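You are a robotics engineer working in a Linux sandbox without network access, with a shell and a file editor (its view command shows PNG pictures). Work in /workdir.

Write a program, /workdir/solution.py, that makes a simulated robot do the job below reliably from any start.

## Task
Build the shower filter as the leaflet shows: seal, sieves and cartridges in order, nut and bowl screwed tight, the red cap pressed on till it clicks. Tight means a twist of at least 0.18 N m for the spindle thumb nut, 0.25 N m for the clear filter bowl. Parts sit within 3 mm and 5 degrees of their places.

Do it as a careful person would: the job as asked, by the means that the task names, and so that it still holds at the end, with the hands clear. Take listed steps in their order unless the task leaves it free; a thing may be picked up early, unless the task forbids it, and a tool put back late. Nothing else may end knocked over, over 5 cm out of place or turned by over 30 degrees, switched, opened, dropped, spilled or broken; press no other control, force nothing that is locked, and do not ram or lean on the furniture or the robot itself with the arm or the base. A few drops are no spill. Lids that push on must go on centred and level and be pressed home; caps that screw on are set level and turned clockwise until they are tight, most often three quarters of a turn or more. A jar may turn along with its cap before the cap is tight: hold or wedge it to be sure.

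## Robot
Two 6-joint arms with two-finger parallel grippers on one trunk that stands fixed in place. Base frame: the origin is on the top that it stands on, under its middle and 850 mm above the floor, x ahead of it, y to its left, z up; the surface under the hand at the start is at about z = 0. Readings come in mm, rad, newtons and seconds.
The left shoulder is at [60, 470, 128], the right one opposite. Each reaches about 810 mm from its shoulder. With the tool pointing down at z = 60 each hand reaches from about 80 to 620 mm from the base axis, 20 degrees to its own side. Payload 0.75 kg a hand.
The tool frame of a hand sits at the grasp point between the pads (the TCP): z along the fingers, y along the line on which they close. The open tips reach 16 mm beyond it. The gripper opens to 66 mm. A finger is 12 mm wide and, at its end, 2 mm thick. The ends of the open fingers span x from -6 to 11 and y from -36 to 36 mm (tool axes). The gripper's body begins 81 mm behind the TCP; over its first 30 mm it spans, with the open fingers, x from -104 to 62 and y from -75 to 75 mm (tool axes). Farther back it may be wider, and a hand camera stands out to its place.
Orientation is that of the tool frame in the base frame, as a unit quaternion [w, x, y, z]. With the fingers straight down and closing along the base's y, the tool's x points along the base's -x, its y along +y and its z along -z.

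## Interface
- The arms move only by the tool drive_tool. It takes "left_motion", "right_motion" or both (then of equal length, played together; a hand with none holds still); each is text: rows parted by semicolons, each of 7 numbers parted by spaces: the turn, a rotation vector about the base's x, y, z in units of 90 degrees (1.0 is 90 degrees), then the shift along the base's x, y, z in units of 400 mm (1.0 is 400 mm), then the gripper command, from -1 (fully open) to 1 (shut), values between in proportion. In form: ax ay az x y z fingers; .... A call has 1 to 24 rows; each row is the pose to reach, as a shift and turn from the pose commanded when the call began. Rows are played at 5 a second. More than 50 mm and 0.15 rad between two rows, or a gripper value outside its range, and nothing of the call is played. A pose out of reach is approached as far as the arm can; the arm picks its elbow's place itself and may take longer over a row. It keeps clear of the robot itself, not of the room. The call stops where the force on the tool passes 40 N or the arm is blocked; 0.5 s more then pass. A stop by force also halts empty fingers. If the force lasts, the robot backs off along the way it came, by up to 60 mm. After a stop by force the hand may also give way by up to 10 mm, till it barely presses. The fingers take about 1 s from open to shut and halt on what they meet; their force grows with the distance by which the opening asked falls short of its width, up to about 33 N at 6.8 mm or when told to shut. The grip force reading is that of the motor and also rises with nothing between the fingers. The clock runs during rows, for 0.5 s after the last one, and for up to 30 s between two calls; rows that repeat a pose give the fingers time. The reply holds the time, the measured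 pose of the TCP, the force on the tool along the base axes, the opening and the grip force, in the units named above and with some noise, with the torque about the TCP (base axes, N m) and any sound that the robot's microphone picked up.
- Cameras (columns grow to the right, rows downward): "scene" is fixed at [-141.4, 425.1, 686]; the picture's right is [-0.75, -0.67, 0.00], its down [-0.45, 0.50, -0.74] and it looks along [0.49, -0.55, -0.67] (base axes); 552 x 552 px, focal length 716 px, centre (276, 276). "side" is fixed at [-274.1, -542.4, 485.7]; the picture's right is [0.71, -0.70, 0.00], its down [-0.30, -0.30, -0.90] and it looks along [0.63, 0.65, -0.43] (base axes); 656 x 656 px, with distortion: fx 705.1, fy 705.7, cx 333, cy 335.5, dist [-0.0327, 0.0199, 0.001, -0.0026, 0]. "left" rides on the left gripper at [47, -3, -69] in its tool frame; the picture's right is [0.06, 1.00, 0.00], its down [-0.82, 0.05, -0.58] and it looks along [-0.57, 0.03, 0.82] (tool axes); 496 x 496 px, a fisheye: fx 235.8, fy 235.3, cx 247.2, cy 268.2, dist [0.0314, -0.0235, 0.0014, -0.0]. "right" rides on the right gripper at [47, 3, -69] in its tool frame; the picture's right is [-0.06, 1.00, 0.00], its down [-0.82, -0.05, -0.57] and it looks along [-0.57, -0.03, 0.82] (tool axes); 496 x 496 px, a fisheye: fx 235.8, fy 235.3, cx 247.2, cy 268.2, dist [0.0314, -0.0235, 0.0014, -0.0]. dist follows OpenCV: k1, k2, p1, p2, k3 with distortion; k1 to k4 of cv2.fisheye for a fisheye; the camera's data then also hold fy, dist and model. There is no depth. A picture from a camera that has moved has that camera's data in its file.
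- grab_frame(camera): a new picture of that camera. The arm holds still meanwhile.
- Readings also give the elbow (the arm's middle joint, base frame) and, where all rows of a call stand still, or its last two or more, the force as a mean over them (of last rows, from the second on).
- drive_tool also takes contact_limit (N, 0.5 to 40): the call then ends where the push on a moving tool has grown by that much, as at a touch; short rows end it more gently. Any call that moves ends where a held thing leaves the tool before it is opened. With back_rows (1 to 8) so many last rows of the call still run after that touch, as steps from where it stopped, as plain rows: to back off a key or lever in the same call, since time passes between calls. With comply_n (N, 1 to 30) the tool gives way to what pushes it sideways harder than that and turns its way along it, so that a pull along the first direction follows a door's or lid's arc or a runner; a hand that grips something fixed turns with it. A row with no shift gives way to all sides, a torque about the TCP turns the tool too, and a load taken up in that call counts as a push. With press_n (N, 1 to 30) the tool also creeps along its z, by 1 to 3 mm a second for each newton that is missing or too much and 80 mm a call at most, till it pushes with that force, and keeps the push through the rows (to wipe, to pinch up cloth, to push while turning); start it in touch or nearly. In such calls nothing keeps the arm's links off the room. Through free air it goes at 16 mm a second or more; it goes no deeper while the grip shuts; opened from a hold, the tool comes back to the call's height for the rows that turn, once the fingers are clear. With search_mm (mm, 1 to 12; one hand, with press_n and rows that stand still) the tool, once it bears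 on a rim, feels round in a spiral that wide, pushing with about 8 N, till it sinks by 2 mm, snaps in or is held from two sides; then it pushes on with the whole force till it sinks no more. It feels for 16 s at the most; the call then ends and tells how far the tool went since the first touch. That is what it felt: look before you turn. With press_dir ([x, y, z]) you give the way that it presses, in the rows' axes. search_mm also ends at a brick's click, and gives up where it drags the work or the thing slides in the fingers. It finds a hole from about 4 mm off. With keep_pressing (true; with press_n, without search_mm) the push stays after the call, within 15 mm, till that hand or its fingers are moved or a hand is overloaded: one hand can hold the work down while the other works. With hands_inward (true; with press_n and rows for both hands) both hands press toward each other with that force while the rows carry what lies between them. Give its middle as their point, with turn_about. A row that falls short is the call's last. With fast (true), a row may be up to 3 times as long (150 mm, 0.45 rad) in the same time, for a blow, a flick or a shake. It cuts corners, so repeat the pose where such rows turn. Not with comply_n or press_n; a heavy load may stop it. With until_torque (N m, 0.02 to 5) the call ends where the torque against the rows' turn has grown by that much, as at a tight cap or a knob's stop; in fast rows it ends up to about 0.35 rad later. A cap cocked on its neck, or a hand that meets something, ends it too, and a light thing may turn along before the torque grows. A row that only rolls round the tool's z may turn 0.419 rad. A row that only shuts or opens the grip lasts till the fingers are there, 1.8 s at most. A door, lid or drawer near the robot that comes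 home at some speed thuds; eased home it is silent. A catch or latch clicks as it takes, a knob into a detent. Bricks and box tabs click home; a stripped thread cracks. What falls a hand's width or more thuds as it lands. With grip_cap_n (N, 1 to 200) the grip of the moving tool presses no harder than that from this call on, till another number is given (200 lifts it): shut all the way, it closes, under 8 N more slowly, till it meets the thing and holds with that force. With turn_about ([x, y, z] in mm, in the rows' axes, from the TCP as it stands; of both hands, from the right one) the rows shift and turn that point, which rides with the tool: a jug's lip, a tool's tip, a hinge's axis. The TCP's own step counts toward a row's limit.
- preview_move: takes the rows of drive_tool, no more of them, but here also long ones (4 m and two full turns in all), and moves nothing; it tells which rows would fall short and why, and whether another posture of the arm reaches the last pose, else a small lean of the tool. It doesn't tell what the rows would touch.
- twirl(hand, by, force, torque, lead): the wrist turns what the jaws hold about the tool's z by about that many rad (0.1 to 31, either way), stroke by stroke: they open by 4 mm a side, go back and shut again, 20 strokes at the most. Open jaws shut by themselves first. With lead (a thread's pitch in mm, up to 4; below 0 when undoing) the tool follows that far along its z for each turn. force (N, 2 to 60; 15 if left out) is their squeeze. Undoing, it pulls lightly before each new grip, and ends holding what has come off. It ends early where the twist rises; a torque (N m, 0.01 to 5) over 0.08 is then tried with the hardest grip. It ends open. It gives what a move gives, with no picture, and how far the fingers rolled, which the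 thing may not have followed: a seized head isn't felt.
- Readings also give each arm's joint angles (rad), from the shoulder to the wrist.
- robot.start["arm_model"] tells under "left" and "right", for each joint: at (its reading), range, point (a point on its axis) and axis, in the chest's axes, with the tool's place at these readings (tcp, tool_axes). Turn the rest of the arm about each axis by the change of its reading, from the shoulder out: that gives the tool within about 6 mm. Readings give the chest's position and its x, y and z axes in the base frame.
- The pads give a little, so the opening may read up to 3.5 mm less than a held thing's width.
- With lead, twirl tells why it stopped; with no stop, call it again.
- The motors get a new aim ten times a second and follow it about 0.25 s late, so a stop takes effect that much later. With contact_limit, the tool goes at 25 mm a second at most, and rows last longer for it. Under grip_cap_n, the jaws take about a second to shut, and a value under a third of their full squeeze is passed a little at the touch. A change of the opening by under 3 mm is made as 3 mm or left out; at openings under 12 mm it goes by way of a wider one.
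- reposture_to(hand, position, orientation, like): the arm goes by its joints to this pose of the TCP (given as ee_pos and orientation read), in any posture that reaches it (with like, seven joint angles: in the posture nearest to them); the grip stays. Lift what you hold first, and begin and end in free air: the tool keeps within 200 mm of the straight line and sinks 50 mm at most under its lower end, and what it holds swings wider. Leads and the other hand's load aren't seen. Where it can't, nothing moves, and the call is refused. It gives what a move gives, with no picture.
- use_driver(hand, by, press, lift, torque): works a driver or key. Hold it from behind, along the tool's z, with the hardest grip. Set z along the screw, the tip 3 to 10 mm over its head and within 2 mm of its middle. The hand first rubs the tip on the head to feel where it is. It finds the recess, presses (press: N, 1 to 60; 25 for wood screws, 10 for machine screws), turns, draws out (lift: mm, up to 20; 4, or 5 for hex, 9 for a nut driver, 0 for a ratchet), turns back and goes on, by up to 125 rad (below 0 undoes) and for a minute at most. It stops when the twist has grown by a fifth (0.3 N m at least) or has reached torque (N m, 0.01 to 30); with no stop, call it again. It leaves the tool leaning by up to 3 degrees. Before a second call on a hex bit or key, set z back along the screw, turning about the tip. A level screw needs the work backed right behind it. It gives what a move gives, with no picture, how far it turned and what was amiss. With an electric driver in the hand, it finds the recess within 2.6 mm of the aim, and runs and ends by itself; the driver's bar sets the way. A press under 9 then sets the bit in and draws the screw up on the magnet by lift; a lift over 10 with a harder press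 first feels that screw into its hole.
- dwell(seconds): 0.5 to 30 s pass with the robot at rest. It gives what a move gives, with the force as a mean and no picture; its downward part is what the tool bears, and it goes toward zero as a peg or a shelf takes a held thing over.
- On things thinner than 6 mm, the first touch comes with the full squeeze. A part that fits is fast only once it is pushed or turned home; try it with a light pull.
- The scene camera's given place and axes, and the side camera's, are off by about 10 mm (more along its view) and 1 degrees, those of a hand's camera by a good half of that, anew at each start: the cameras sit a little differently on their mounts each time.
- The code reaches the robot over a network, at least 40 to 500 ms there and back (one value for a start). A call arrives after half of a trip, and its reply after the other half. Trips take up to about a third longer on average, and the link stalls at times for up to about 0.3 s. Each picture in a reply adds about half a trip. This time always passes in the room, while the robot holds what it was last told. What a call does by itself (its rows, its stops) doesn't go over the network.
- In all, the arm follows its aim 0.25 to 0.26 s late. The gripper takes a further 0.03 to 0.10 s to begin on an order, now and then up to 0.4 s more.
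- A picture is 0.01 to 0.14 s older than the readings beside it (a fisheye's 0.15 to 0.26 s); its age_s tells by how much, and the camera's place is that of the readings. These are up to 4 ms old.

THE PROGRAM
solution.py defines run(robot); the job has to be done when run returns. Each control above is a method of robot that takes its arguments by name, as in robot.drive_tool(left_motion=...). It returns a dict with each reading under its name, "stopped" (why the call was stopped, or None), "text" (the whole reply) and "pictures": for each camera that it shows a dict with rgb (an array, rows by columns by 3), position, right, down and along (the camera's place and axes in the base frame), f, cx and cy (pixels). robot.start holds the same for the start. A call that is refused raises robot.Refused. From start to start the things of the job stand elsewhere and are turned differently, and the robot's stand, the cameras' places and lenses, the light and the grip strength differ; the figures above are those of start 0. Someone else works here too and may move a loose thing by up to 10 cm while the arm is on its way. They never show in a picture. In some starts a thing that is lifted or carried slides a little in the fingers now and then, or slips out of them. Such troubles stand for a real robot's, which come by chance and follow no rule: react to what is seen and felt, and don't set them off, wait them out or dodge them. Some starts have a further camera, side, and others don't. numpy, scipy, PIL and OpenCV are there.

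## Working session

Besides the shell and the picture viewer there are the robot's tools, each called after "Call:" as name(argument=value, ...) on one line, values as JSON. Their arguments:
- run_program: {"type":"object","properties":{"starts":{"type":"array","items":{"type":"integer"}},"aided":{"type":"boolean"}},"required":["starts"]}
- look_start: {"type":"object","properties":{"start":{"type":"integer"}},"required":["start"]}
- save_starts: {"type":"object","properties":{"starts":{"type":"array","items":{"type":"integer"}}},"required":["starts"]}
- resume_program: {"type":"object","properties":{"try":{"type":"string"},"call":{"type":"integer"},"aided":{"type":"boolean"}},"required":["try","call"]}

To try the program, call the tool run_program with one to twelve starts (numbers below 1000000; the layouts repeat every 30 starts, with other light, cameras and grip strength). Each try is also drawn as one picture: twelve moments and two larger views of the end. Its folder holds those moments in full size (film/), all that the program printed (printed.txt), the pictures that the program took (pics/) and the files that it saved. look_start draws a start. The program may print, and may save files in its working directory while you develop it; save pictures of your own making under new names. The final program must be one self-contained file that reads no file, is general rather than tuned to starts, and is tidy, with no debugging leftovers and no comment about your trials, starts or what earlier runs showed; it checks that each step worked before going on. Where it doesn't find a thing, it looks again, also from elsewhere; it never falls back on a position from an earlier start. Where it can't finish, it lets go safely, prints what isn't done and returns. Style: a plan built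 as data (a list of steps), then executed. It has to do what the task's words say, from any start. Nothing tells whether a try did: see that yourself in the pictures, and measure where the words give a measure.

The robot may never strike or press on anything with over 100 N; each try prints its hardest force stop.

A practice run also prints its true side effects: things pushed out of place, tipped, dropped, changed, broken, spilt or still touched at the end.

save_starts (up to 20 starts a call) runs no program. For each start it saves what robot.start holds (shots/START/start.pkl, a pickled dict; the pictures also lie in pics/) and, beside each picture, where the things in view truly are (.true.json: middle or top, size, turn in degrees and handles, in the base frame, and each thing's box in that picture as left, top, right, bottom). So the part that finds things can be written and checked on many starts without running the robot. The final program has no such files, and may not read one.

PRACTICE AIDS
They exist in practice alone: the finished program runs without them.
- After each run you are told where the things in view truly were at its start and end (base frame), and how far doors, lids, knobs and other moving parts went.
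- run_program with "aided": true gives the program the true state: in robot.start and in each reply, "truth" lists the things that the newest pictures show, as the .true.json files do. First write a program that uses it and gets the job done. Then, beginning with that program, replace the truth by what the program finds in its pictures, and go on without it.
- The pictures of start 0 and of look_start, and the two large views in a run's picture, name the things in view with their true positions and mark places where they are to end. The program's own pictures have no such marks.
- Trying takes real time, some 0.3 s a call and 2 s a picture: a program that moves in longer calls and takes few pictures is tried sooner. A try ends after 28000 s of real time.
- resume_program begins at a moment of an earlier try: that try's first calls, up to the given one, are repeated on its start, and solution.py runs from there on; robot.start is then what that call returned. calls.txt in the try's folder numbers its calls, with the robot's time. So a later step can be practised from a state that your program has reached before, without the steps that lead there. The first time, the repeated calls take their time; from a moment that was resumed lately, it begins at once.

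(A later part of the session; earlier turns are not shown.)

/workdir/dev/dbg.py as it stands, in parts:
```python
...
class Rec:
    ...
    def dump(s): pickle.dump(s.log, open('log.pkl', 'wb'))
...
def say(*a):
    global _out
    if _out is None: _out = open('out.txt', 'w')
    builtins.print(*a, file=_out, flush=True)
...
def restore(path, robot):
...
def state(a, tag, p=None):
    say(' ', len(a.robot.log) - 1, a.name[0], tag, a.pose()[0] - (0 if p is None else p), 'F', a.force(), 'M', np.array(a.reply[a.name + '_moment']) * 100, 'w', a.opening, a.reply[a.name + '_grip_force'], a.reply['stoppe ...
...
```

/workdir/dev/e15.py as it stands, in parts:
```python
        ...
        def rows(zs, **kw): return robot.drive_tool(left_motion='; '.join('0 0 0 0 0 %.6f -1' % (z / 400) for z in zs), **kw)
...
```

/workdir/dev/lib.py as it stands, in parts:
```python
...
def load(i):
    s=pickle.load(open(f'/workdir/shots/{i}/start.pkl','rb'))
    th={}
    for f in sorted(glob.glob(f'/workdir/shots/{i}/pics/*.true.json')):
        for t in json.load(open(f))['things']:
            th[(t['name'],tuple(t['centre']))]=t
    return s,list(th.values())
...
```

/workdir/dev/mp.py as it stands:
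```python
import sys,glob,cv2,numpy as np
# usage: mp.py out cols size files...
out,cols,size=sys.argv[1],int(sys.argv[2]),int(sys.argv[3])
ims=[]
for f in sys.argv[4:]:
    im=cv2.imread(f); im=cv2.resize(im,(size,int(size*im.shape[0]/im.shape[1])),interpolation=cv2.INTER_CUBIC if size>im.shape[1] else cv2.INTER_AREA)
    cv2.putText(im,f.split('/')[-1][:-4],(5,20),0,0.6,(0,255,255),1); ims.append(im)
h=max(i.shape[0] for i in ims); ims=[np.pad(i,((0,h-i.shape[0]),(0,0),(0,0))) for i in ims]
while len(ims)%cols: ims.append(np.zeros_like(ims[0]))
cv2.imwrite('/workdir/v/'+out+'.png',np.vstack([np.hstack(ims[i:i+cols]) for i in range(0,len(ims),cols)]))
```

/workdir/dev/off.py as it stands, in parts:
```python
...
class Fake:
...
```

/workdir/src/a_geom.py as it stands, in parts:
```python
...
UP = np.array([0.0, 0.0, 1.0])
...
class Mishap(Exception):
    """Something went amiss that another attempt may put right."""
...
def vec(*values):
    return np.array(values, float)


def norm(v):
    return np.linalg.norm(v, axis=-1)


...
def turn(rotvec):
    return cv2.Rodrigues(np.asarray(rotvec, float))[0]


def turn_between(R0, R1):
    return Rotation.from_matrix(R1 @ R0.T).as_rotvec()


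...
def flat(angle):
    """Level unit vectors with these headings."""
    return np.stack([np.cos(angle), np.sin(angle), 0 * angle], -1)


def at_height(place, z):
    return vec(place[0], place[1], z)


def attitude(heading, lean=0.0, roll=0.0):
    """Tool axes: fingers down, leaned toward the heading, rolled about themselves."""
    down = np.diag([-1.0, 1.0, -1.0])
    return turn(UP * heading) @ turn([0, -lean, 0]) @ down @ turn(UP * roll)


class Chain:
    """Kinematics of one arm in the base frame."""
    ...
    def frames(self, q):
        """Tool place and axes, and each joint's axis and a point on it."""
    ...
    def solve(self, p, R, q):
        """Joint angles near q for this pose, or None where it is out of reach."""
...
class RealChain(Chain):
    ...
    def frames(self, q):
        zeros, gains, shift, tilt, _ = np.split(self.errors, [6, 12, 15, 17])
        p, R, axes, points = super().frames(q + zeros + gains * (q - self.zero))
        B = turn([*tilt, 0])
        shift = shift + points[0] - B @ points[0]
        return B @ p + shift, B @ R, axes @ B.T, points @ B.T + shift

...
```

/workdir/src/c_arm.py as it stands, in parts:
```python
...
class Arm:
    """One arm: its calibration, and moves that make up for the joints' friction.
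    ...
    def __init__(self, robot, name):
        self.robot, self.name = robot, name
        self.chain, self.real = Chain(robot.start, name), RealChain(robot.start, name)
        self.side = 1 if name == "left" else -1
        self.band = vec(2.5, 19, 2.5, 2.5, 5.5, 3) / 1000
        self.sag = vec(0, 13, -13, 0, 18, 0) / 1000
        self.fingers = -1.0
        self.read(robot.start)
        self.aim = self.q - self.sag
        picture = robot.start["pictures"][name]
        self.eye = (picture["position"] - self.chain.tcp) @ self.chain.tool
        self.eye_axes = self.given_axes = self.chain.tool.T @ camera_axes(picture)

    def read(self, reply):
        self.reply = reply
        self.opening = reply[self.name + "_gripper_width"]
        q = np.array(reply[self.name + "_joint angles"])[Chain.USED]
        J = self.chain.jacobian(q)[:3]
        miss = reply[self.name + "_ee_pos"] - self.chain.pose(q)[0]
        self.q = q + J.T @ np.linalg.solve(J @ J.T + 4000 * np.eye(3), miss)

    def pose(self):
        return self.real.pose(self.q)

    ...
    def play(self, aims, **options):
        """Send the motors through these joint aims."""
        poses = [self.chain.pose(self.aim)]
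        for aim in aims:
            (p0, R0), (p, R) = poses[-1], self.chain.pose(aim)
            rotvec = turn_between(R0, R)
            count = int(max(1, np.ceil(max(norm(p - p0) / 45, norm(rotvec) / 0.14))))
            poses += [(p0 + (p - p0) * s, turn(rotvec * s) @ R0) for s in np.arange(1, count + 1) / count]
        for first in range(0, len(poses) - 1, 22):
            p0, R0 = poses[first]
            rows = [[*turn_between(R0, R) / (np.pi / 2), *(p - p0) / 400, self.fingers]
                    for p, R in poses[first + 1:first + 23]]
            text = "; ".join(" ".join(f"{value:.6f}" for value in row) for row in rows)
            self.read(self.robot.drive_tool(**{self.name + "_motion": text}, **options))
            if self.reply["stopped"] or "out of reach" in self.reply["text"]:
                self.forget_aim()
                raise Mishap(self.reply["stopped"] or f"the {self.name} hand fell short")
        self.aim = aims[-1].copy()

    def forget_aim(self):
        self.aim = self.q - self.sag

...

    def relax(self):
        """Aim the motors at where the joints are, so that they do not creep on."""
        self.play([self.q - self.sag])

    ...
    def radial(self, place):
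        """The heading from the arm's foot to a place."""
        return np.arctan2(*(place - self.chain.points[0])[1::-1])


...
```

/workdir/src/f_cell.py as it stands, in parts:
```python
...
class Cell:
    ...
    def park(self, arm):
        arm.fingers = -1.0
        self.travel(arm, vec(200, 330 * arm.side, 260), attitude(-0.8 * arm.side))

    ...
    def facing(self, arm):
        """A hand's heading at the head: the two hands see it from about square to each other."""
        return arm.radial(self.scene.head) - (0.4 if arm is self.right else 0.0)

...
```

```bash
cd /workdir; head -2 runs/024_start3/out.txt; awk 'NR>2' runs/024_start3/out.txt | sed 's/.*\] \[/[/' | paste - - - | cut -c1-170; sed -n 1,30p dev/lib.py | grep -n "def " 
```

```text
repost [ 4.3  1.9 14.6 -1.2  4.   5.4] [-2.9 -2.9 -6.7] [-1.8 -4.7 -1.8]
dwell [ 3.2  3.5 11.8  1.1  4.2  3.4]
[ 1.7  2.5 13.5 -2.8  2.   1.4]	[-0.7  3.9 12.5 -1.7  3.8 -0.6]	[ 0.5  3.4 12.7 -3.3  2.9 -0.6]
[ 0.8  2.1 12.4  3.2  1.  -0.6]	[-1.4  1.  11.9  3.1  0.8 -2.6]	[-3.2  1.7 11.8  3.1  2.4 -4.6]
[-3.1  2.7 12.2  0.6  1.2 -5.6]	[-1.5  1.6 13.1 -1.2  0.1 -1.6]	[-2.2  1.8 12.  -1.4  2.7 -3.6]
[-1.8  0.2 13.4 -3.3  0.1 -2.6]	[-2.5  1.9 13.2 -2.6  1.2 -4.6]	[-4.2 -0.3 14.4  4.6 -0.7 -6.6]
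[-5.8 -1.7 16.   2.6 -3.2 -8.6]	[-2.8 -0.4 16.7  2.7 -0.8 -7.6]	[-3.2 -0.7 16.7  0.9 -2.8 -5.6]
[-1.6 -0.7 18.2 -3.3  2.   2.4]	[ 1.1  0.4 19.  -5.3  0.5  7.4]	[-0.1  3.8 15.7 -5.   1.   7.4]
[-1.9  2.4 16.  -6.9  1.   5.4]	[-1.9  1.  15.8 -1.1  0.7  3.4]	[-2.2  0.8 16.6 -3.1 -0.7  3.4]
[-2.3  0.9 17.8 -4.9 -3.3  3.4]	[-1.7  1.3 18.5 -7.2 -0.2  2.4]	[-3.1  2.6 13.9 -0.   0.2  0.4]
[-3.2  3.4 15.  -2.2 -2.3 -1.6]	[-2.4  1.7 16.5 -2.  -2.4  0.4]	[-1.7  2.9 12.7 -3.9  1.3 -1.6]
[-2.6  2.6 12.4  2.9  0.6 -1.6]	[-2.5  2.4 13.6  1.2 -1.9 -3.6]	[-3.2  1.4 13.2 -0.1  1.5 -5.6]
[-1.3  3.9  9.5  3.9  4.3 -3.6]	[ 1.2  6.2  7.1  4.   5.9 -0.6]	[0.9 8.6 4.9 5.9 7.6 0.4]
[ 2.5 10.3  3.2  3.   5.3  2.4]	[ 2.1 13.2  0.3  5.1  6.2  2.4]	[-1.5 15.1 -1.7  4.9  3.3 -0.6]
[ 0.4 17.1 -3.5  6.9  5.5  1.4]	[ 2.2 18.9 -4.  -5.2  7.2  6.4]	[ 3.9 20.8 -5.7 -1.3  9.5  8.4]
[ 3.7 22.7  2.8 -0.8  2.1  7.4]	[ 2.8 24.4  1.6  0.9  3.1  3.4]	[ 1.3 26.5 -0.2  2.8  5.2  0.4]
[ 0.1 28.2 -1.9  7.1  7.5 -2.6]	[ 0.1 29.4  1.   5.6  0.2 -2.6]	[-0.3 31.2 -0.7  7.5  1.8 -0.6]
[ 0.2 32.4  2.3 -1.3  2.   3.4]	[ 1.8 34.   0.7  0.6  4.4  5.4]	[ 1.7 35.8 -1.6  2.9  4.5 -3.6]
[-1.  36.3 -2.4  6.8  4.5 -6.6]	[ 0.1 37.7 -4.2 10.6  6.6 -5.6]	[ 2.4 37.1 -5.9  3.7  7.  -2.6]
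[ 2.6 34.5 -3.   5.8  5.7 -0.6]	[ 1.1 35.3 -3.4  7.9  5.8  1.4]	[ 2.7 36.7 -4.6  7.8  7.9 -1.6]
[ 1.2 37.8 -6.2  9.6  9.9  0.4]	[ 1.2 31.4  2.5  8.6 -0.5  0.4]	[ 3.2 32.8  2.6  1.6 -0.6  2.4]
[ 3.9 33.8  1.2  3.9  2.1  4.4]	[ 1.9 35.1 -0.9  5.5  6.3 -0.6]	[ 2.7 36.1 -2.5  7.9  8.2  1.4]
[ 3.2 34.1 -1.7  3.   4.   2.4]	[ 3.1 35.1 -1.9  4.6  6.   4.4]	[ 0.6 36.3 -3.5  8.5  8.6  0.4]
[ 2.1 31.   4.6  7.  -1.4 -0.6]	[ 2.5 31.3  4.5  3.8 -1.5 -0.6]	[ 2.1 32.6  2.9  5.7  2.3 -1.6]
[ 0.6 34.7  0.3  7.8  5.8 -1.6]	[-0.8 35.4 -1.2  6.8  3.   0.4]	[ 1.7 35.7 -0.1  2.8  1.   4.4]
[ 1.  34.9 -1.5  5.3  3.1  4.4]	[-0.7 33.5 -0.4  3.1  2.4 -0.6]	[-1.6 31.6  1.8  3.1  1.1 -1.6]
[-2.6 30.3  2.7  2.1  0.2 -2.6]	[-3.5 29.5  2.7  1.1  1.1 -3.6]	[-4.3 27.9  3.7  0.2  0.2 -4.6]
[-3.9 26.5  4.2 -1.   0.4 -3.6]	[-4.8 25.3  4.9 -2.1 -0.7 -4.6]	[-4.6 24.9  5.1 -3.4 -2.3 -1.6]
[-4.6 22.1  6.7  3.   2.6 -2.6]	[-5.3 21.   6.7  2.2  2.2 -3.6]	[-4.2 20.   7.2  0.8  1.  -4.6]
[-3.6 19.6  7.4 -0.4 -0.7 -0.6]	[-3.8 18.3  8.6 -1.1 -1.5 -1.6]	[-4.9 17.   9.6  3.9 -2.4 -0.6]
[-5.4 16.3  9.2  3.5 -0.9 -1.6]	[-3.7 14.6 10.7  2.8 -1.5 -2.6]	[-4.1 13.7 10.6  2.1 -2.  -3.6]
[-1.9 13.8 10.3  1.  -3.2  0.4]	[-2.4 12.7 10.9 -0.5 -4.3 -0.6]	[ 0.3 11.4 11.1 -2.3 -5.1  3.4]
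[-0.4  9.8  8.5  1.8  1.3  0.4]	[-1.5  9.1  8.3  0.9  0.7 -0.6]	[-0.5  8.9  8.  -0.1  1.2 -1.6]
[-1.1  7.8  8.6 -1.1 -0.  -2.6]	[-1.4  7.6  7.6  8.2  0.6 -3.6]	[-2.4  7.6  7.9  7.1 -0.4 -4.6]
[-3.4  7.2  7.9  6.2 -1.1 -5.6]	[-3.9  6.2  8.5  4.7 -2.2 -6.6]	[-3.3  7.6  8.7  3.4 -3.  -5.6]
[-3.4  9.4  5.6  6.8  1.6 -4.6]	[-3.3  8.4  6.2  5.8  0.3 -5.6]	[-1.  10.7  5.9  4.7  1.3 -4.6]
[-1.7 10.4  5.4  3.8  1.  -5.6]	[-2.4  9.2  5.7  2.9 -0.3 -6.6]	[-1.   8.6  5.   2.9  5.  -4.6]
[-0.1 11.3  4.4  2.2  3.9 -5.6]	[-0.5 10.6  4.6  0.7  2.5 -4.6]	[ 0.7  9.6  5.1 -0.1  2.4 -2.6]
[-0.1 10.5  5.4  2.9  2.9 -3.6]	[-0.3 10.1  5.2  1.6  3.3 -4.6]	[-1.   9.5  5.2  0.6  2.3 -5.6]
[-2.3  8.   5.5  9.5  1.7 -6.6]	[-3.2  7.2  6.3  8.5  0.5 -7.6]	[-2.3  6.9  7.1  7.8 -1.  -6.6]
[-0.8  5.7  7.9  6.9 -2.1 -5.6]	[-1.5  5.2  8.   6.2 -2.6 -6.6]	[-2.   5.   8.6  6.7 -2.  -6.6]
[-0.3  8.   7.5  6.2 -0.9 -7.6]	[-0.9  7.6  7.1  5.4 -1.7 -8.6]	[ 0.3  7.   6.8  3.8 -0.9 -5.6]
[-0.4  8.   5.8  4.9  1.4 -6.6]	[-1.1  7.4  6.3  3.9 -0.1 -7.6]	[-1.9  9.5  5.   4.9  2.1 -8.6]
[-2.6  8.8  5.1  4.2  1.6 -9.6]	[ -3.5   8.    5.9   3.2   0.4 -10.6]	[ -3.9   7.4   6.1   9.6   0.8 -11.6]
[ -4.9   6.2   7.1   8.7  -1.4 -12.6]	[ -5.1   5.1   7.7   9.9  -2.7 -13.6]	[ -5.    4.7   8.    8.9  -3.7 -12.6]
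[ -4.2   5.1   7.5   7.9  -0.9 -13.6]	[-0.   9.2  3.  13.9  2.8 -9.6]	[ 1.5 12.9 -1.2  5.7  6.8 -7.6]
[ 2.5 17.6 -5.5 10.7 10.4 -5.6]	[ 1.5 21.1 -8.2 11.8  8.4 -3.6]	[ 3.2 25.4 -8.4  8.6  8.5 -4.6]
[ 4.4 29.2 -9.8 12.7 11.  -3.6]	[ 5.1 32.2 -6.5  8.   6.5 -1.6]	[ 5.8 36.6 -4.   2.8  7.   2.4]
[ 1.7 36.1 -4.6  8.7  5.5 -7.6]	[ 2.3 36.1 -6.4 12.7  9.3 -6.6]	[ 4.2 37.4 -6.1  3.1  9.9 -1.6]
[ 4.2 41.1 -9.8  7.  13.6 -2.6]	[  6.2  41.2 -11.1   8.1   9.4  -3.6]	[ 3.9 38.1 -7.  10.2  9.7  0.4]
[ 4.6 37.5 -7.4  6.5  8.2 -0.6]	[ 0.6 38.8 -8.5 10.7  8.7 -7.6]	[ 1.1 38.3 -3.1  7.9  0.7 -3.6]
[ 4.1 40.3 -5.   5.1  3.4  0.4]	[ 3.4 36.5 -6.9  8.8  7.8 -0.6]	[  2.5  39.7  -9.4  12.8   9.1 -10.6]
2:def load(i):
9:def loadpic(path):
15:def project(c,P):
```

```bash
cd /workdir; python3 - <<'E'
import re
s=open('src/c_arm.py').read()
s=s.replace('''        self.band = vec(2.5, 19, 2.5, 2.5, 5.5, 3) / 1000
        self.sag = vec(0, 13, -13, 0, 18, 0) / 1000
''','''        self.band = vec(2.5, 17, 5, 3, 3, 1.5) / 1000
        self.sag = vec(0, 19, 3, 0, 3, 0) / 1000
''')
a=s.index('    def forget_aim'); b=s.index('    def relax')
s=s[:a]+'''    def reset_aim(self):
        """Give the motors an aim that is known exactly; the rows of a move only add to it."""
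        self.aim = self.q - self.sag
        p, R = self.chain.pose(self.aim)
        x, y, z, w = Rotation.from_matrix(R).as_quat()
        self.read(self.robot.reposture_to(hand=self.name, position=p.tolist(), orientation=[w, x, y, z],
                                          like=np.insert(self.aim, 2, 0).tolist()))

    def follow(self, path, free=True, **options):
        """Take the joints along a path, each aim set ahead by that joint's friction.

        A move through free air also teaches how the joints sag and rub.
        """
        rubbing, last, run, aims = np.zeros(6), self.q, np.zeros(6), []
        for q in path:
            way = np.where(np.abs(q - last) > 2e-4, np.sign(q - last), rubbing)
            run = np.where(way == rubbing, run, 0) + np.abs(q - last)
            rubbing, last = way, q
            aims.append(q - self.sag + rubbing * self.band)
        self.play(aims, **options)
        if free:
            miss = np.clip(self.q - last, -0.015, 0.015) * (run > 0.01)
            self.sag += 0.3 * miss
            self.band = np.maximum(self.band - 0.1 * miss * rubbing, 0.001)

    def go(self, *poses, step=25.0, **options):
        path = self.path(poses, step)
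        if path is None:
            raise Mishap(f"the {self.name} hand cannot reach {np.round(poses[-1][0])}")
        self.follow(path + path[-1:] * (step > 10), **options)

    def trim(self, place, point=np.zeros(3), tolerance=0.4, tries=20):
        """Bring a point of the tool to a place by small steps of the joints that rub least."""
        for n in range(tries):
            p, R, axes, pivots = self.real.frames(self.q)
            miss = place - p - R @ point
            if norm(miss * vec(1, 1, 0.4)) < tolerance:
                say('    trim', n, miss)  # dbg
                return True
            J = np.cross(axes, p + R @ point - pivots).T * vec(0.6, 0, 1, 1, 1, 0)
            step = J.T @ np.linalg.solve(J @ J.T + 400 * np.eye(3), miss * min(0.8, 2.5 / norm(miss)))
            self.play([self.aim + step * vec(0.6, 0, 1, 1, 1, 0)])
        say('    trim failed', miss)  # dbg
        return False

'''+s[b:]
s=s.replace('''                self.forget_aim()
''','''                self.aim = self.q.copy()
''')
open('src/c_arm.py','w').write(s)
E
cat > dev/e17.py <<'E'
E6 = np.eye(6)[5]
def run(robot):
    robot = Rec(robot)
    try:
        j = restore('/workdir/runs/018_start3/ck_cal.pkl', robot); s = j.scene
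        for a in j.arms:
            a.band = vec(2.5, 17, 5, 3, 3, 1.5) / 1000; a.sag = vec(0, 19, 3, 0, 3, 0) / 1000; a.reset_aim()
        j.park(j.left); a = j.right
        R = attitude(j.facing(a), 0.6); p = at_height(s.head, 200)
        for k in range(10):
            a.go((p + UP * 30 + flat(k * 2.4) * 30, R)); a.go((p + UP * 10, R)); a.go((p, R), step=3); state(a, 'coarse', p); say(a.sag * 1e3, a.band * 1e3)
            a.trim(p); say('tilt', turn_between(R, a.pose()[1]) * 57.3)
            q0 = a.q.copy(); aim0 = a.aim.copy(); p1, R1 = a.pose()
            for d in (2, 5, 8, 12):
                a.play([aim0 + a.real.solve(p1 - UP * d, R1, q0) - q0]); say('   ', d, a.pose()[0] - p + UP * d)
        R = attitude(a.radial(s.head), 0, -1.2); a.go((p + UP * 10, R)); a.go((p, R), step=3); a.trim(p); a.relax(); state(a, 'relaxed', p)
        for k in range(3):
            for sign in (1, -1):
                for i in range(4):
                    a.play([a.aim + E6 * 0.6 * sign]); say('roll', round(a.q[5], 2), a.pose()[0] - p, (a.q - a.aim) * 1e3)
        for k in range(4):
            for sign in (1, -1):
                a.play([a.aim + E6 * 2.4 * sign]); say('ROLL', round(a.q[5], 2), a.pose()[0] - p, (a.q - a.aim) * 1e3)
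    finally:
        robot.dump()
E
./mk dev/e17.py
```

```text
(no output)
```

Call:
resume_program(try="018_start3", call=40, aided=false)

```text
start 3: the program ran to its end; ended at 482 s after 276 calls; force stops 0; side effects: none; picture: runs/025_start3/film.png
truly, at the start (base frame, mm): filter head middle [279.0, -63.0, 71.0], turned -94.0 degrees; seal ring middle [266.0, -301.0, 14.0], turned -90.0 degrees; sieve disc middle [337.0, 190.0, 8.0], turned -90.0 degrees; sieve disc middle [337.0, 130.0, 8.0], turned -90.0 degrees; white floss cartridge middle [265.0, 99.0, 15.0], turned -90.0 degrees; black carbon cartridge middle [265.0, 221.0, 15.0], turned -90.0 degrees; orange bead cartridge middle [265.0, 160.0, 15.0], turned -90.0 degrees; spindle thumb nut middle [261.0, -211.0, 11.0], turned -90.0 degrees; clear filter bowl middle [333.0, -216.0, 69.0], turned -90.0 degrees; red vent cap middle [341.0, -301.0, 12.0], turned -90.0 degrees; cartridge tray middle [300.0, 160.0, 6.0], turned -90.0 degrees; shower filter leaflet middle [550.0, -50.0, 133.0], turned -90.0 degrees; filter parts tray middle [301.0, -256.0, 6.0], turned -90.0 degrees
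truly, at the end (base frame, mm): filter head middle [279.0, -63.0, 71.0], turned -94.0 degrees; seal ring middle [266.0, -301.0, 14.0], turned -90.0 degrees; sieve disc middle [337.0, 190.0, 8.0], turned -90.0 degrees; sieve disc middle [337.0, 130.0, 8.0], turned -90.0 degrees; white floss cartridge middle [265.0, 99.0, 15.0], turned -90.0 degrees; black carbon cartridge middle [265.0, 221.0, 15.0], turned -90.0 degrees; orange bead cartridge middle [265.0, 160.0, 15.0], turned -90.0 degrees; spindle thumb nut middle [261.0, -211.0, 11.0], turned -90.0 degrees; clear filter bowl middle [333.0, -216.0, 69.0], turned -90.0 degrees; red vent cap middle [341.0, -301.0, 12.0], turned -90.0 degrees; filter parts tray middle [301.0, -256.0, 6.0], turned -90.0 degrees; shower filter leaflet middle [550.0, -50.0, 133.0], turned -90.0 degrees; cartridge tray middle [300.0, 160.0, 6.0], turned -90.0 degrees
```

```bash
cd /workdir; cat runs/025_start3/out.txt | sed 's/ F .*//' | cut -c1-120
```

```text
  6 r coarse [-1.1  1.1  0.9]
[-2.3 16.7  6.7  3.1  0.6 -2.3] [ 2.2 16.   5.2  2.   2.6  1.2]
    trim 11 [0.1 0.1 0.1]
tilt [-0.4 -0.1 -0.1]
    2 [-0.6  0.1  1.9]
    5 [-0.8  0.2  2.3]
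    8 [-1.1  0.7  3. ]
    12 [-0.8  0.7  4.1]
  24 r coarse [0.6 0.2 0.5]
[-0.8 18.   7.1  2.4  1.4  2.1] [ 2.4 16.2  6.9  2.2  3.4  1.9]
    trim 10 [-0.1 -0.3  0.2]
tilt [-0.3  0.  -0.1]
    2 [-0.4 -0.7 -0.9]
    5 [-0.1 -0.5  1.6]
    8 [0.3 0.2 2. ]
    12 [0.1 0.6 3.2]
  41 r coarse [-0.1  1.2  1.3]
[-0.9 20.3  4.6  2.   1.8  1. ] [ 1.9 16.5  7.   1.5  3.5  1.2]
    trim failed [-0.6  0.3  0.3]
tilt [-0.7  0.3 -0. ]
    2 [-0.7 -0.3  1.1]
    5 [-0.9  0.6  3.5]
    8 [-1.1  0.7  4.4]
    12 [-1.1  0.4  6. ]
  68 r coarse [-0.7  0.3 -1.4]
[-1.4 18.3  6.6  3.6  1.3 -2.8] [ 2.4 17.4  8.9  2.4  4.   3.3]
    trim 5 [ 0.  -0.1  0.2]
tilt [-0.6  0.1 -0.2]
    2 [0.2 0.3 2.1]
    5 [0.3 1.  5.1]
    8 [0.9 2.8 7.6]
    12 [0.6 2.7 7.8]
  80 r coarse [-0.4  0.2  0.5]
[-6.3 19.4  4.5  4.2  0.5 -7.8] [ 2.9 16.4  8.6  1.9  3.3  3.2]
    trim failed [-0.1 -0.5 -0.6]
tilt [ 1.3 -0.6  0.2]
    2 [0.2 0.3 2.2]
    5 [ 0.  -0.2  3.1]
    8 [-0.1 -1.3  3. ]
    12 [-0.3 -0.4  6. ]
  107 r coarse [-1.2  0.   0.4]
[-5.2 18.9  6.5  6.9 -2.  -6.8] [ 3.2 16.1  8.8  2.8  3.8  4.5]
    trim 17 [0.2 0.  0.3]
tilt [-0.4 -0.2 -0.5]
    2 [-0.3 -0.   1.6]
    5 [-0.5 -0.6  2.2]
    8 [-0.6 -0.4  2.8]
    12 [-0.1  0.4  4. ]
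  131 r coarse [-0.9 -0.6 -0.1]
[-1.9 19.4  8.2  4.  -0.1  0.9] [ 2.9 15.4  7.8  3.8  3.3  5.4]
    trim failed [-0.5 -1.9 -0.7]
tilt [-0.3  0.3 -0.6]
    2 [-0.5 -0.4  0.8]
    5 [-0.9 -0.6  1.7]
    8 [-0.7 -0.1  4.3]
    12 [-1.2 -0.6  4.4]
  158 r coarse [-0.2 -1.   0.3]
[-1.9 17.5  9.3  5.4 -1.9  0.4] [ 2.9 14.9  8.3  3.5  2.2  4.6]
    trim 11 [0.  0.2 0.4]
tilt [-0.5 -0.4 -0.4]
    2 [-0.2 -0.5  1.1]
    5 [-0.5 -0.3  2.2]
    8 [-1.  -1.2  1.2]
    12 [-0.6 -0.7  2.6]
  176 r coarse [ 0.7 -0.4 -0.2]
[-1.9 13.9 12.5  4.9 -1.5  0.7] [ 3.1 15.2  8.5  3.2  2.8  5. ]
    trim failed [-0.4 -0.3 -1.4]
tilt [-0.6 -0.2 -0.6]
    2 [0.8 2.1 4.3]
    5 [0.8 2.5 5.5]
    8 [0.9 2.5 6. ]
    12 [0.8 1.8 6.6]
  203 r coarse [ 1.2 -0.6  0.7]
[ 2.4 16.6 10.8  3.2 -1.1  3.5] [ 2.3 16.1  7.4  3.8  2.1  5. ]
    trim failed [ 0.3 -1.4 -2.3]
tilt [-0.3  0.2 -0.2]
    2 [0.5 1.2 1.3]
    5 [0.1 1.5 2.2]
    8 [0.4 1.4 3.1]
    12 [0.2 0.9 3.4]
    trim 14 [ 0.2 -0.1 -0.2]
  244 r relaxed [0.2 0.7 0.1]
roll -0.67 [0.2 0.2 0.2] [ 1.7 17.8 10.1 -0.2 -2.4 -4.8]
roll -0.07 [0.6 0.1 0.2] [ 1.  18.3  9.3 -0.5 -1.6 -7.8]
roll 0.54 [1.1 0.3 0.1] [ 0.1 18.1  9.9 -0.  -4.8 -3.8]
roll 1.13 [ 0.9  0.1 -0.4] [ 0.5 17.8 12.2 -0.7 -5.5 -5.8]
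roll 0.55 [-0.1 -0.4 -0.6] [ 1.3 16.8 14.4  0.6 -3.2  8.2]
roll -0.05 [ 0.3 -0.5 -0. ] [ 0.3 17.  12.   1.1 -1.7  6.2]
roll -0.66 [ 0.8 -0.4  0.1] [-2.1 16.8 12.1  4.5 -3.5  4.2]
roll -1.25 [ 1.5 -1.   0.1] [-1.9 17.1 11.6 -0.5 -2.1  9.2]
roll -0.67 [ 1.3 -0.5  1.4] [-1.5 17.4  6.8  0.7  0.9 -9.8]
roll -0.07 [ 1.4 -0.4  1.3] [-1.5 16.7  8.2  0.7 -1.3 -7.8]
roll 0.53 [ 1.7 -0.3  1.3] [-1.5 16.7  8.1 -0.3 -2.4 -7.8]
roll 1.13 [ 1.5 -0.6 -0. ] [-1.5 17.2 11.8 -0.3 -4.  -6.8]
roll 0.55 [ 1.2 -0.7 -1.2] [-1.2 16.  17.7 -0.1 -8.4  8.2]
roll -0.05 [ 0.6 -1.2 -0.9] [-1.1 16.2 16.1  0.9 -3.1  6.2]
roll -0.65 [ 0.9 -0.5  0.5] [-0.9 16.6 11.   1.  -2.3  7.2]
roll -1.26 [ 1.1 -0.6  2.4] [-1.3 16.   5.5  0.8  2.3  3.2]
roll -0.67 [ 1.3 -0.6  2.5] [-1.6 16.   5.3  0.7  2.1 -6.8]
roll -0.07 [ 1.6 -0.3  2.6] [-1.8 15.8  5.2  0.6  0.1 -7.8]
roll 0.53 [ 1.6 -0.3  2.6] [-1.7 15.8  5.2  0.6  0.1 -7.8]
roll 1.13 [1.6 0.1 0.6] [-1.4 16.8 10.3  0.8 -6.2 -8.8]
roll 0.55 [ 1.5 -0.4  0.6] [-1.3 16.4 10.9 -0.2 -4.3 10.2]
roll -0.05 [1.1 0.1 0.7] [-1.3 16.3 10.8  2.8 -5.5  8.2]
roll -0.65 [ 0.8 -1.1  1.1] [-2.  15.8 10.   2.5  1.1  6.2]
roll -1.25 [ 1.3 -0.8  1.3] [-1.8 15.5 10.1  0.6 -1.6  7.2]
ROLL 1.13 [ 1.7 -0.3  0.1] [-1.9 15.6 13.8  0.6 -8.3 -6.8]
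ROLL -1.25 [ 1.  -1.4  0.5] [-1.9 15.6 12.6  0.6 -0.6  9.2]
ROLL 1.13 [ 1.4 -0.4  0.6] [-1.1 14.5 13.8 -0.1 -7.6 -6.8]
ROLL -1.25 [ 1.1 -1.8  0.8] [-2.4 14.5 13.   0.3  0.5  9.2]
ROLL 1.13 [ 1.6 -1.4  1.1] [-2.3 15.  11.5 -0.6 -1.3 -6.8]
ROLL -1.26 [ 1.6 -0.9  1.5] [-2.  14.9 10.3 -0.5 -2.3  3.2]
ROLL 1.13 [ 1.7 -0.3  1.9] [-1.9 14.  10.3  0.6 -5.7 -6.8]
ROLL -1.25 [ 1.3 -0.6  1.1] [-1.7 14.3 12.5  0.6 -4.9  7.2]
```

```bash
cd /workdir; cat > /tmp/a1.py <<'E'
exec(open('/workdir/dev/off.py').read())
def track(d,hand,st=None):
    L=pickle.load(open(d+'/log.pkl','rb')); st=st or pickle.load(open('/workdir/shots/3/start.pkl','rb')); ch=Chain(st,hand); ch.limits=ch.limits+[-1,1]
    a=Arm(Fake(st),hand); out=[]; p=None
    for i,(n,kw,o) in enumerate(L[1:],1):
        if hand+'_ee_pos' not in o: continue
        a.read(o); rows=[]
        if n=='reposture_to' and kw['hand']==hand:
            p=np.array(kw['position']); w,x,y,z=kw['orientation']; R=Rotation.from_quat([x,y,z,w]).as_matrix(); q=ch.solve(p,R,a.q)
        if p is None: continue
        if n=='drive_tool' and hand+'_motion' in kw:
            for r in kw[hand+'_motion'].split(';'):
                r=np.array(r.split(),float); P,RR=p+r[3:6]*400,turn(r[:3]*np.pi/2)@R
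                q=ch.solve(P,RR,q); rows.append(q)
            p,R=P,RR
        out.append((i,len(rows),q.copy(),a.q.copy(),o,n))
    return out,ch
if __name__=='__main__':
    T,ch=track('/workdir/runs/025_start3','right'); np.set_printoptions(precision=1)
    for k,(i,n,aim,q,o,nm) in enumerate(T):
        if 78<=i<=102 or 174<=i<=198:
            print(i,n,'daim',(aim-T[k-1][2])*1e3,'dq',(q-T[k-1][3])*1e3,'dp',ch.pose(q)[0]-ch.pose(T[k-1][3])[0],o['right_contact_force'])
E
python3 /tmp/a1.py
```

```text
78 3 daim [  72.4 -106.7  -48.     3.5  130.7   22.9] dq [ 61.3 -78.3 -29.8  -4.8 121.2  25. ] dp [-26.2  -9.3  37.3] [0.5, -1.0, -3.7]
79 3 daim [-76.   92.7  16.9  27.6 -87.1 -62.1] dq [-68.1  67.8   0.3  24.  -87.7 -58. ] dp [ 27.7   8.1 -24.9] [-0.1, 1.0, 1.5]
80 3 daim [  7.9 -29.5  26.4 -15.3 -27.4  25.6] dq [  7.   -1.   27.7 -14.5 -20.7  25. ] dp [-2.6 -1.2 -7.7] [1.9, 5.9, 1.9]
81 1 daim [-0.8 -0.   1.4 -0.4 -1.7 -0. ] dq [ 1.5 -0.9  3.6 -0.7 -1.7  3. ] dp [-0.8 -0.2 -0.8] [2.5, 4.9, 1.8]
82 1 daim [-1.8 -0.   0.  -1.4 -2.3 -0. ] dq [ 0.1 -0.5  1.3  0.2 -1.   0. ] dp [-0.2 -0.1 -0.2] [1.2, 4.1, 0.4]
83 1 daim [-2.  -0.  -0.3 -1.6 -2.6  0. ] dq [-0.1 -1.   1.2 -0.1 -2.9 -0. ] dp [-0.   0.2  0.2] [1.5, 4.1, 1.6]
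84 1 daim [-2.1 -0.   0.1 -1.7 -2.5 -0. ] dq [  0.2  -1.8   6.8 -11.   -9.8   7. ] dp [ 1.  -0.2 -0.4] [1.5, 4.8, 1.4]
85 1 daim [-0.5  0.  -1.5 -0.6  0.8  0. ] dq [-0.2 -0.9  0.9 -0.1 -0.4 -0. ] dp [-0.  -0.2  0.1] [0.7, 3.6, 0.2]
86 1 daim [-0.5  0.  -0.9 -0.6 -0.8  0. ] dq [-0.2 -0.4 -0.1 -0.1  0.1  0. ] dp [ 0.1 -0.1  0.2] [0.0, 2.7, -0.5]
87 1 daim [-0.5  0.  -0.3 -0.4 -1.8 -0. ] dq [-2.1 -0.3 -0.3  4.9 -0.1 -0. ] dp [ 0.2 -0.2 -0. ] [0.1, 1.8, 0.3]
88 1 daim [-0.1  0.  -0.3 -0.1 -2.3 -0. ] dq [ 0.3 -0.9  0.4  0.1  0.6  0. ] dp [-0.2 -0.2  0.2] [1.0, 2.2, 0.1]
89 1 daim [-0.5 -0.   0.7 -0.2 -4.8 -0. ] dq [-0.  -0.6 -0.2  0.1  0.  -2. ] dp [-0.  -0.   0.3] [-0.8, -0.2, -0.3]
90 1 daim [-0.7 -0.   1.6 -0.2 -6.   0. ] dq [-0.6 -0.3 -0.5 -0.3 -9.1  4. ] dp [0.5 1.6 1.1] [0.8, 3.7, -0.4]
91 1 daim [-0.3  0.   2.5  0.1  0.3 -0. ] dq [-0.4 -0.3  0.  -0.1 -1.8  0. ] dp [0.2 0.2 0.3] [0.9, 1.9, -0.8]
92 1 daim [-0.1 -0.   2.9  0.3  1.  -0. ] dq [-0.4 -0.4  3.  -0.8 -4.9 -0. ] dp [ 0.1  0.1 -0.5] [2.3, 4.6, 1.6]
93 1 daim [0.2 0.  1.3 0.3 3.8 0. ] dq [-0.1 -0.8  1.2 -2.1  1.1 -0. ] dp [ 0.2 -0.6 -0.1] [1.4, 2.6, -0.4]
94 1 daim [0.5 0.  1.7 0.7 1.1 0. ] dq [-0.3  0.1  0.4 -0.   0.2  0. ] dp [ 0.1 -0.2 -0.2] [2.2, 4.1, 0.8]
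95 1 daim [ 0.8  0.   1.2  0.8  1.1 -0. ] dq [ 0.8 -0.8  1.8 -1.8  7.   2. ] dp [-0.4 -1.6 -0.8] [1.0, 2.1, -0.2]
96 1 daim [ 0.4 -0.   1.1  0.7 -6.1  0. ] dq [ 0.8 -0.4  0.6  0.   0.6  1. ] dp [-0.4 -0.1 -0.1] [0.7, 2.4, -0.2]
97 1 daim [-0.2 -0.   1.2  0.2 -7.5 -0. ] dq [ -0.6  -0.1   0.4   4.7 -11.6  -3. ] dp [-0.2  2.1  0.6] [1.7, 4.5, 1.5]
98 1 daim [-0.7  0.   0.8 -0.5  1.2 -0. ] dq [-0.1 -0.4  0.5  0.  -1.5  2. ] dp [0.  0.1 0.1] [1.0, 3.9, 0.9]
99 1 daim [-0.7 -0.   0.9 -0.5  1.5  0. ] dq [-0.1 -0.1  0.4 -3.   0.3  0. ] dp [ 0.4 -0.3  0. ] [0.3, 2.7, 0.6]
100 1 daim [-0.1  0.   1.   0.   1.1 -0. ] dq [ 0.  -0.6  1.1 -0.1 -0.4 -0. ] dp [-0.1 -0.2 -0.1] [0.7, 3.1, 0.0]
101 1 daim [-0.   1.4  5.1 -2.2 -6.   3.3] dq [-0.2 -0.2  1.9 -1.8 -3.   1. ] dp [ 0.2 -0.  -0.3] [1.4, 4.5, 2.5]
102 1 daim [-0.1  2.2  7.5 -3.5 -9.   5.2] dq [-0.3 -0.7  8.3 -2.9 -7.9  4. ] dp [-0.1 -0.6 -2.1] [1.1, 2.5, 2.4]
174 4 daim [ -63.2   43.7 -208.2   86.   114.9 -149.6] dq [ -60.8   36.1 -182.    81.9  102.7 -138. ] dp [26.6 10.4 40.7] [-2.0, -4.7, -1.3]
175 3 daim [ 63.4 -86.8 156.9 -60.7 -62.4 111.3] dq [ 55.8 -55.3 139.2 -56.  -54.1  98. ] dp [-26.2 -11.3 -20.9] [1.5, 4.5, 2.1]
176 4 daim [ -3.   38.6  24.7  -9.  -31.1  16.3] dq [  0.3  11.8  22.2 -12.  -31.5  18. ] dp [  0.8   1.4 -10.7] [-0.1, 0.4, 2.8]
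177 1 daim [ 1.2 -0.  -0.8  0.9  1.1 -0. ] dq [-0.1  1.3  2.1  0.  -0.4 -0. ] dp [-0.1 -0.3 -1.4] [1.8, 1.0, 2.3]
178 1 daim [ 1.7 -0.  -4.3  0.6  4.3  0. ] dq [-0.  -0.1  1.3  0.2 -1.1  0. ] dp [-0.1 -0.1 -0.4] [0.3, -1.0, -0.1]
179 1 daim [ 1.7 -0.  -5.3  0.5  5.1  0. ] dq [ 0.3  0.1 -0.9  2.9  2.1  0. ] dp [-0.5  0.  -0. ] [-0.9, -2.4, -2.0]
180 1 daim [ 0.9  0.  -5.  -0.1  3.7  0. ] dq [ 1.2  0.7 -4.1  0.1  7.7 -0. ] dp [-0.3 -0.2  0.6] [-1.5, -4.3, -1.3]
181 1 daim [ 0.2  0.  -2.9 -0.2 -0.6 -0. ] dq [ 4.4  0.8 -1.2 -1.6  0.1  7. ] dp [-1.4  1.2  0.2] [-1.8, -4.8, -1.3]
182 1 daim [-2.1 -0.  -2.5 -2.2  1.   0. ] dq [-0.3  0.5 -6.3  0.   2.3 -2. ] dp [0.6 0.9 2. ] [-2.4, -4.9, -2.2]
183 1 daim [-2.   0.   1.7 -1.4  0.4 -0. ] dq [-2.5  0.8 -1.6  0.3  0.5 -4. ] dp [ 1.1 -0.2  0.2] [-1.1, -1.9, -1.2]
184 1 daim [-0.3  0.   1.6 -0.1  1.7  0. ] dq [-0.2  0.4 -0.7  0.1  0.7  0. ] dp [0.1 0.  0. ] [-1.4, -1.1, -0.4]
185 1 daim [-0.2 -0.   1.5  0.   2.1  0. ] dq [-0.7  0.2 -0.1 -0.2  2.  -1. ] dp [ 0.3 -0.5 -0.2] [-0.7, -2.8, 0.8]
186 1 daim [0.4 0.  1.3 0.5 1.  0. ] dq [-0.4  0.3 -0.4  0.5  0.2 -0. ] dp [ 0.1  0.  -0. ] [0.3, -1.1, 0.8]
187 1 daim [0.6 0.  1.1 0.6 1.5 0. ] dq [ 0.4 -0.2  0.2  0.1  0.2  0. ] dp [-0.2  0.  -0. ] [0.3, -0.9, 0.9]
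188 1 daim [0.3 0.  1.3 0.4 0.9 0. ] dq [-0.1  0.1  0.4 -0.6  0.4  0. ] dp [ 0.1 -0.2 -0.2] [-0.5, -0.3, -0.3]
189 1 daim [0.5 0.  0.8 0.5 0.9 0. ] dq [ 0.7  0.6  3.8 -3.7  0.2  3. ] dp [-0.1 -0.8 -1.5] [0.8, 2.1, 1.8]
190 1 daim [ 1.  -0.  -2.4  0.4  1.8  0. ] dq [ 3.4 -0.4  0.7 -0.4  0.4  4. ] dp [-1.4  0.5 -0.1] [1.0, 0.5, 0.5]
191 1 daim [-1.2 -0.  -2.1 -1.4  0.6  0. ] dq [0.  0.  0.6 0.1 0.4 0. ] dp [-0.1 -0.2 -0.3] [-0.6, -2.6, -0.3]
192 1 daim [-1.2 -0.  -2.7 -1.5  0.3 -0. ] dq [-0.1  1.2 -1.8  0.   5.7 -4. ] dp [ 0.1 -0.6 -0.3] [-1.1, -3.8, -0.7]
193 1 daim [-0.9 -0.  -3.  -1.2 -1.5 -0. ] dq [-0.1 -0.1 -1.5 -2.1  2.7  5. ] dp [ 0.4 -0.3  0.5] [-0.7, -3.6, -0.5]
194 1 daim [-0.5  0.  -1.6 -0.6 -3.8 -0. ] dq [ 0.3 -0.7  0.1 -2.9 -1.7  4. ] dp [0.3 0.2 0.6] [-1.3, -2.7, -1.1]
195 1 daim [-0.4  0.  -0.4 -0.2 -4.  -0. ] dq [-0.6  0.6 -6.  -0.2 -0.2 -0. ] dp [0.8 1.2 2. ] [-1.9, -4.3, -2.6]
196 1 daim [ 0.1 -0.   3.3  0.6 -2.4  0. ] dq [-0.1  0.6 -1.5 -0.1  0.2  0. ] dp [0.2 0.3 0.3] [-2.0, -2.8, -0.2]
197 1 daim [-0.   1.3  5.2 -2.  -6.   3.2] dq [ 0.5  0.3  0.2 -1.8 -8.1 -0. ] dp [0.2 1.5 0.5] [0.4, 1.2, 1.8]
198 1 daim [-0.1  2.1  7.7 -3.1 -9.   4.9] dq [ -0.2  -0.1   7.8  -2.9 -12.4   5. ] dp [ 0.1  0.4 -1.8] [-0.4, 1.6, 2.4]
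```

```bash
cd /workdir; ls runs/022_start3/film runs/020_start3/pics | tr '\n' ' '; python3 dev/mp.py m 2 800 $(ls runs/020_start3/film/* | tail -3) $(ls runs/020_start3/pics/*left.png | tail -1)
```

```text
runs/020_start3/pics: 584_left.json 584_left.png 588_left.json 588_left.png 596_left.json 596_left.png 600_left.json 600_left.png 602_right.json 602_right.png 604_left.json 604_left.png 607_right.json 607_right.png 616_right.json 616_right.png 618_left.json 618_left.png 621_left.json 621_left.png 624_left.json 624_left.png 628_left.json 628_left.png 631_left.json 631_left.png  runs/022_start3/film: 00_1087s.png 01_1087s.png 02_1144s.png 03_1144s.png 04_1144s.png 05_1144s.png 06_1206s.png 07_1206s.png 08_1206s.png 09_1206s.png 10_1207s.png 11_1207s.png 
```

View /workdir/v/m.png

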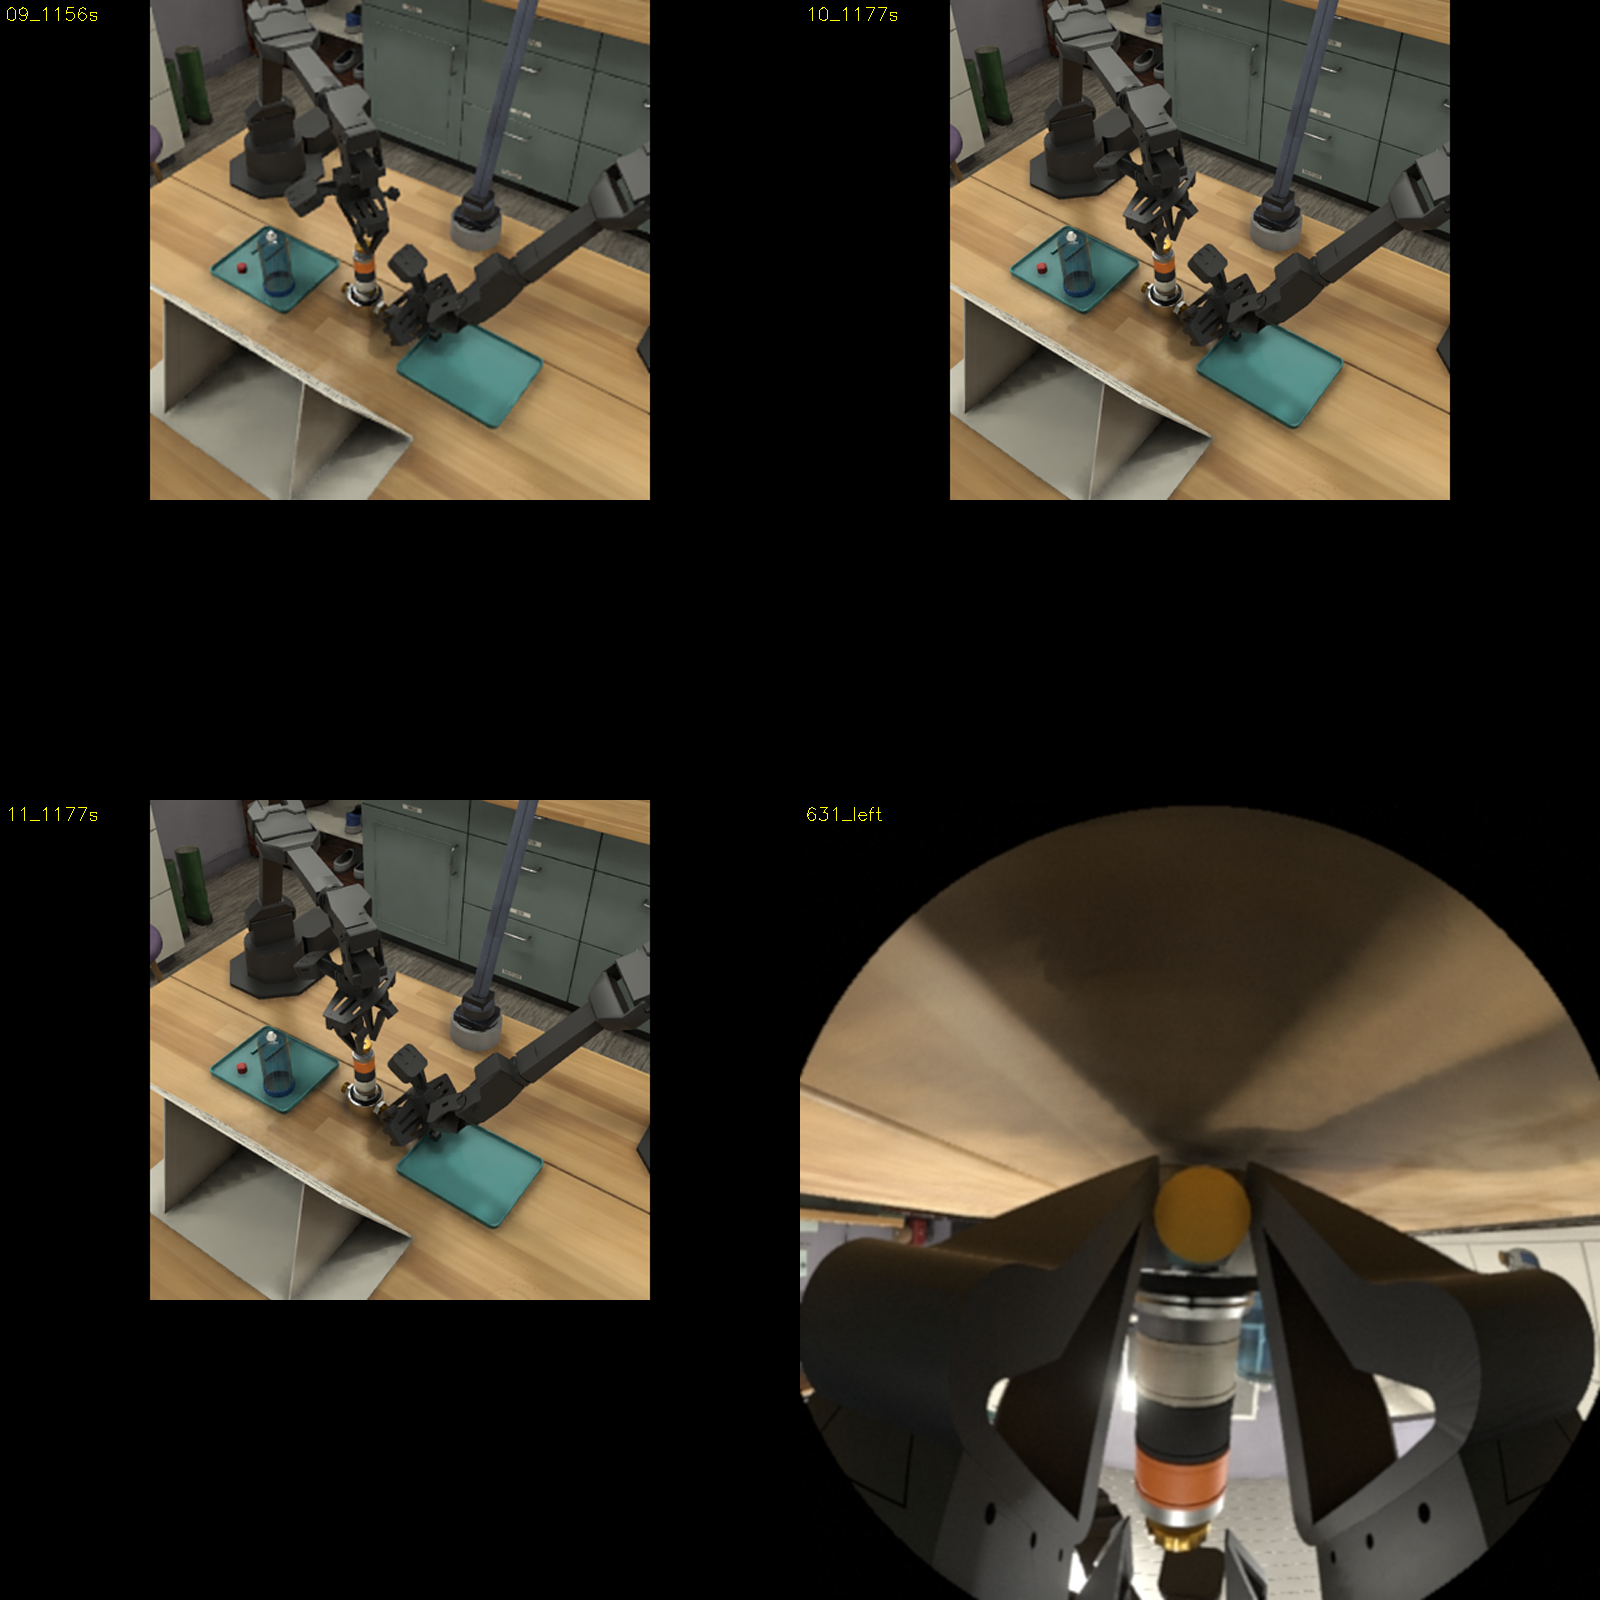

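```bash
cd /workdir; cat > dev/e18.py <<'E'
def run(robot):
    robot = Rec(robot)
    try:
        j = restore('/workdir/runs/018_start3/ck_cal.pkl', robot); s = j.scene
        for a in j.arms:
            a.band = vec(2.5, 17, 5, 3, 3, 1.5) / 1000; a.sag = vec(0, 19, 3, 0, 3, 0) / 1000; a.reset_aim()
        j.park(j.left); a = j.right
        R = attitude(j.facing(a), 0.6); p = at_height(s.head, 200); a.go((p + UP * 20, R)); a.go((p, R))
        goal = a.real.solve(p, R, a.q); above = a.real.solve(p + UP * 8, R, a.q); d = above - goal; say(d * 1e3)
        def variant(least, shares): 
            back = np.sign(d) * np.maximum(np.abs(d), least); return [goal + back * s for s in shares]
        V = {'A': variant(0.011, (1, 1, .8, .6, .4, .2, 0)), 'B': variant(0, (1, 1, .67, .33, 0)), 'C': variant(0.011, (1, 1, .5, 0)),
             'D': variant(0.011, (1, 1, .85, .7, .55, .4, .3, .2, .13, .07, .03, 0)), 'E': variant(0.011, (1, 1, .8, .6, .4, .2, 0, 0, 0))}
        for name, path in V.items():
            E = []
            for k in range(24):
                a.follow(path); e = a.pose()[0] - p; p1, R1 = a.pose()
                if k % 2: a.go((p1 - UP * 5, R1), step=2, free=False); e2 = a.pose()[0] - p1 + UP * 5
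                else:
                    a.play([a.aim + (a.real.solve(p1 - UP * 5, R1, a.q) - a.q) * s for s in (.33, .67, 1)]); e2 = a.pose()[0] - p1 + UP * 5
                E.append(np.r_[e, e2])
            E = np.array(E)[2:]; np.set_printoptions(precision=2)
            say(name, 'settle', E[:, :3].mean(0), E[:, :3].std(0), 'go', E[1::2, 3:].mean(0), E[1::2, 3:].std(0), 'rel', E[::2, 3:].mean(0), E[::2, 3:].std(0), a.band * 1e3)
    finally:
        robot.dump()
E
./mk dev/e18.py
```

```text
(no output)
```

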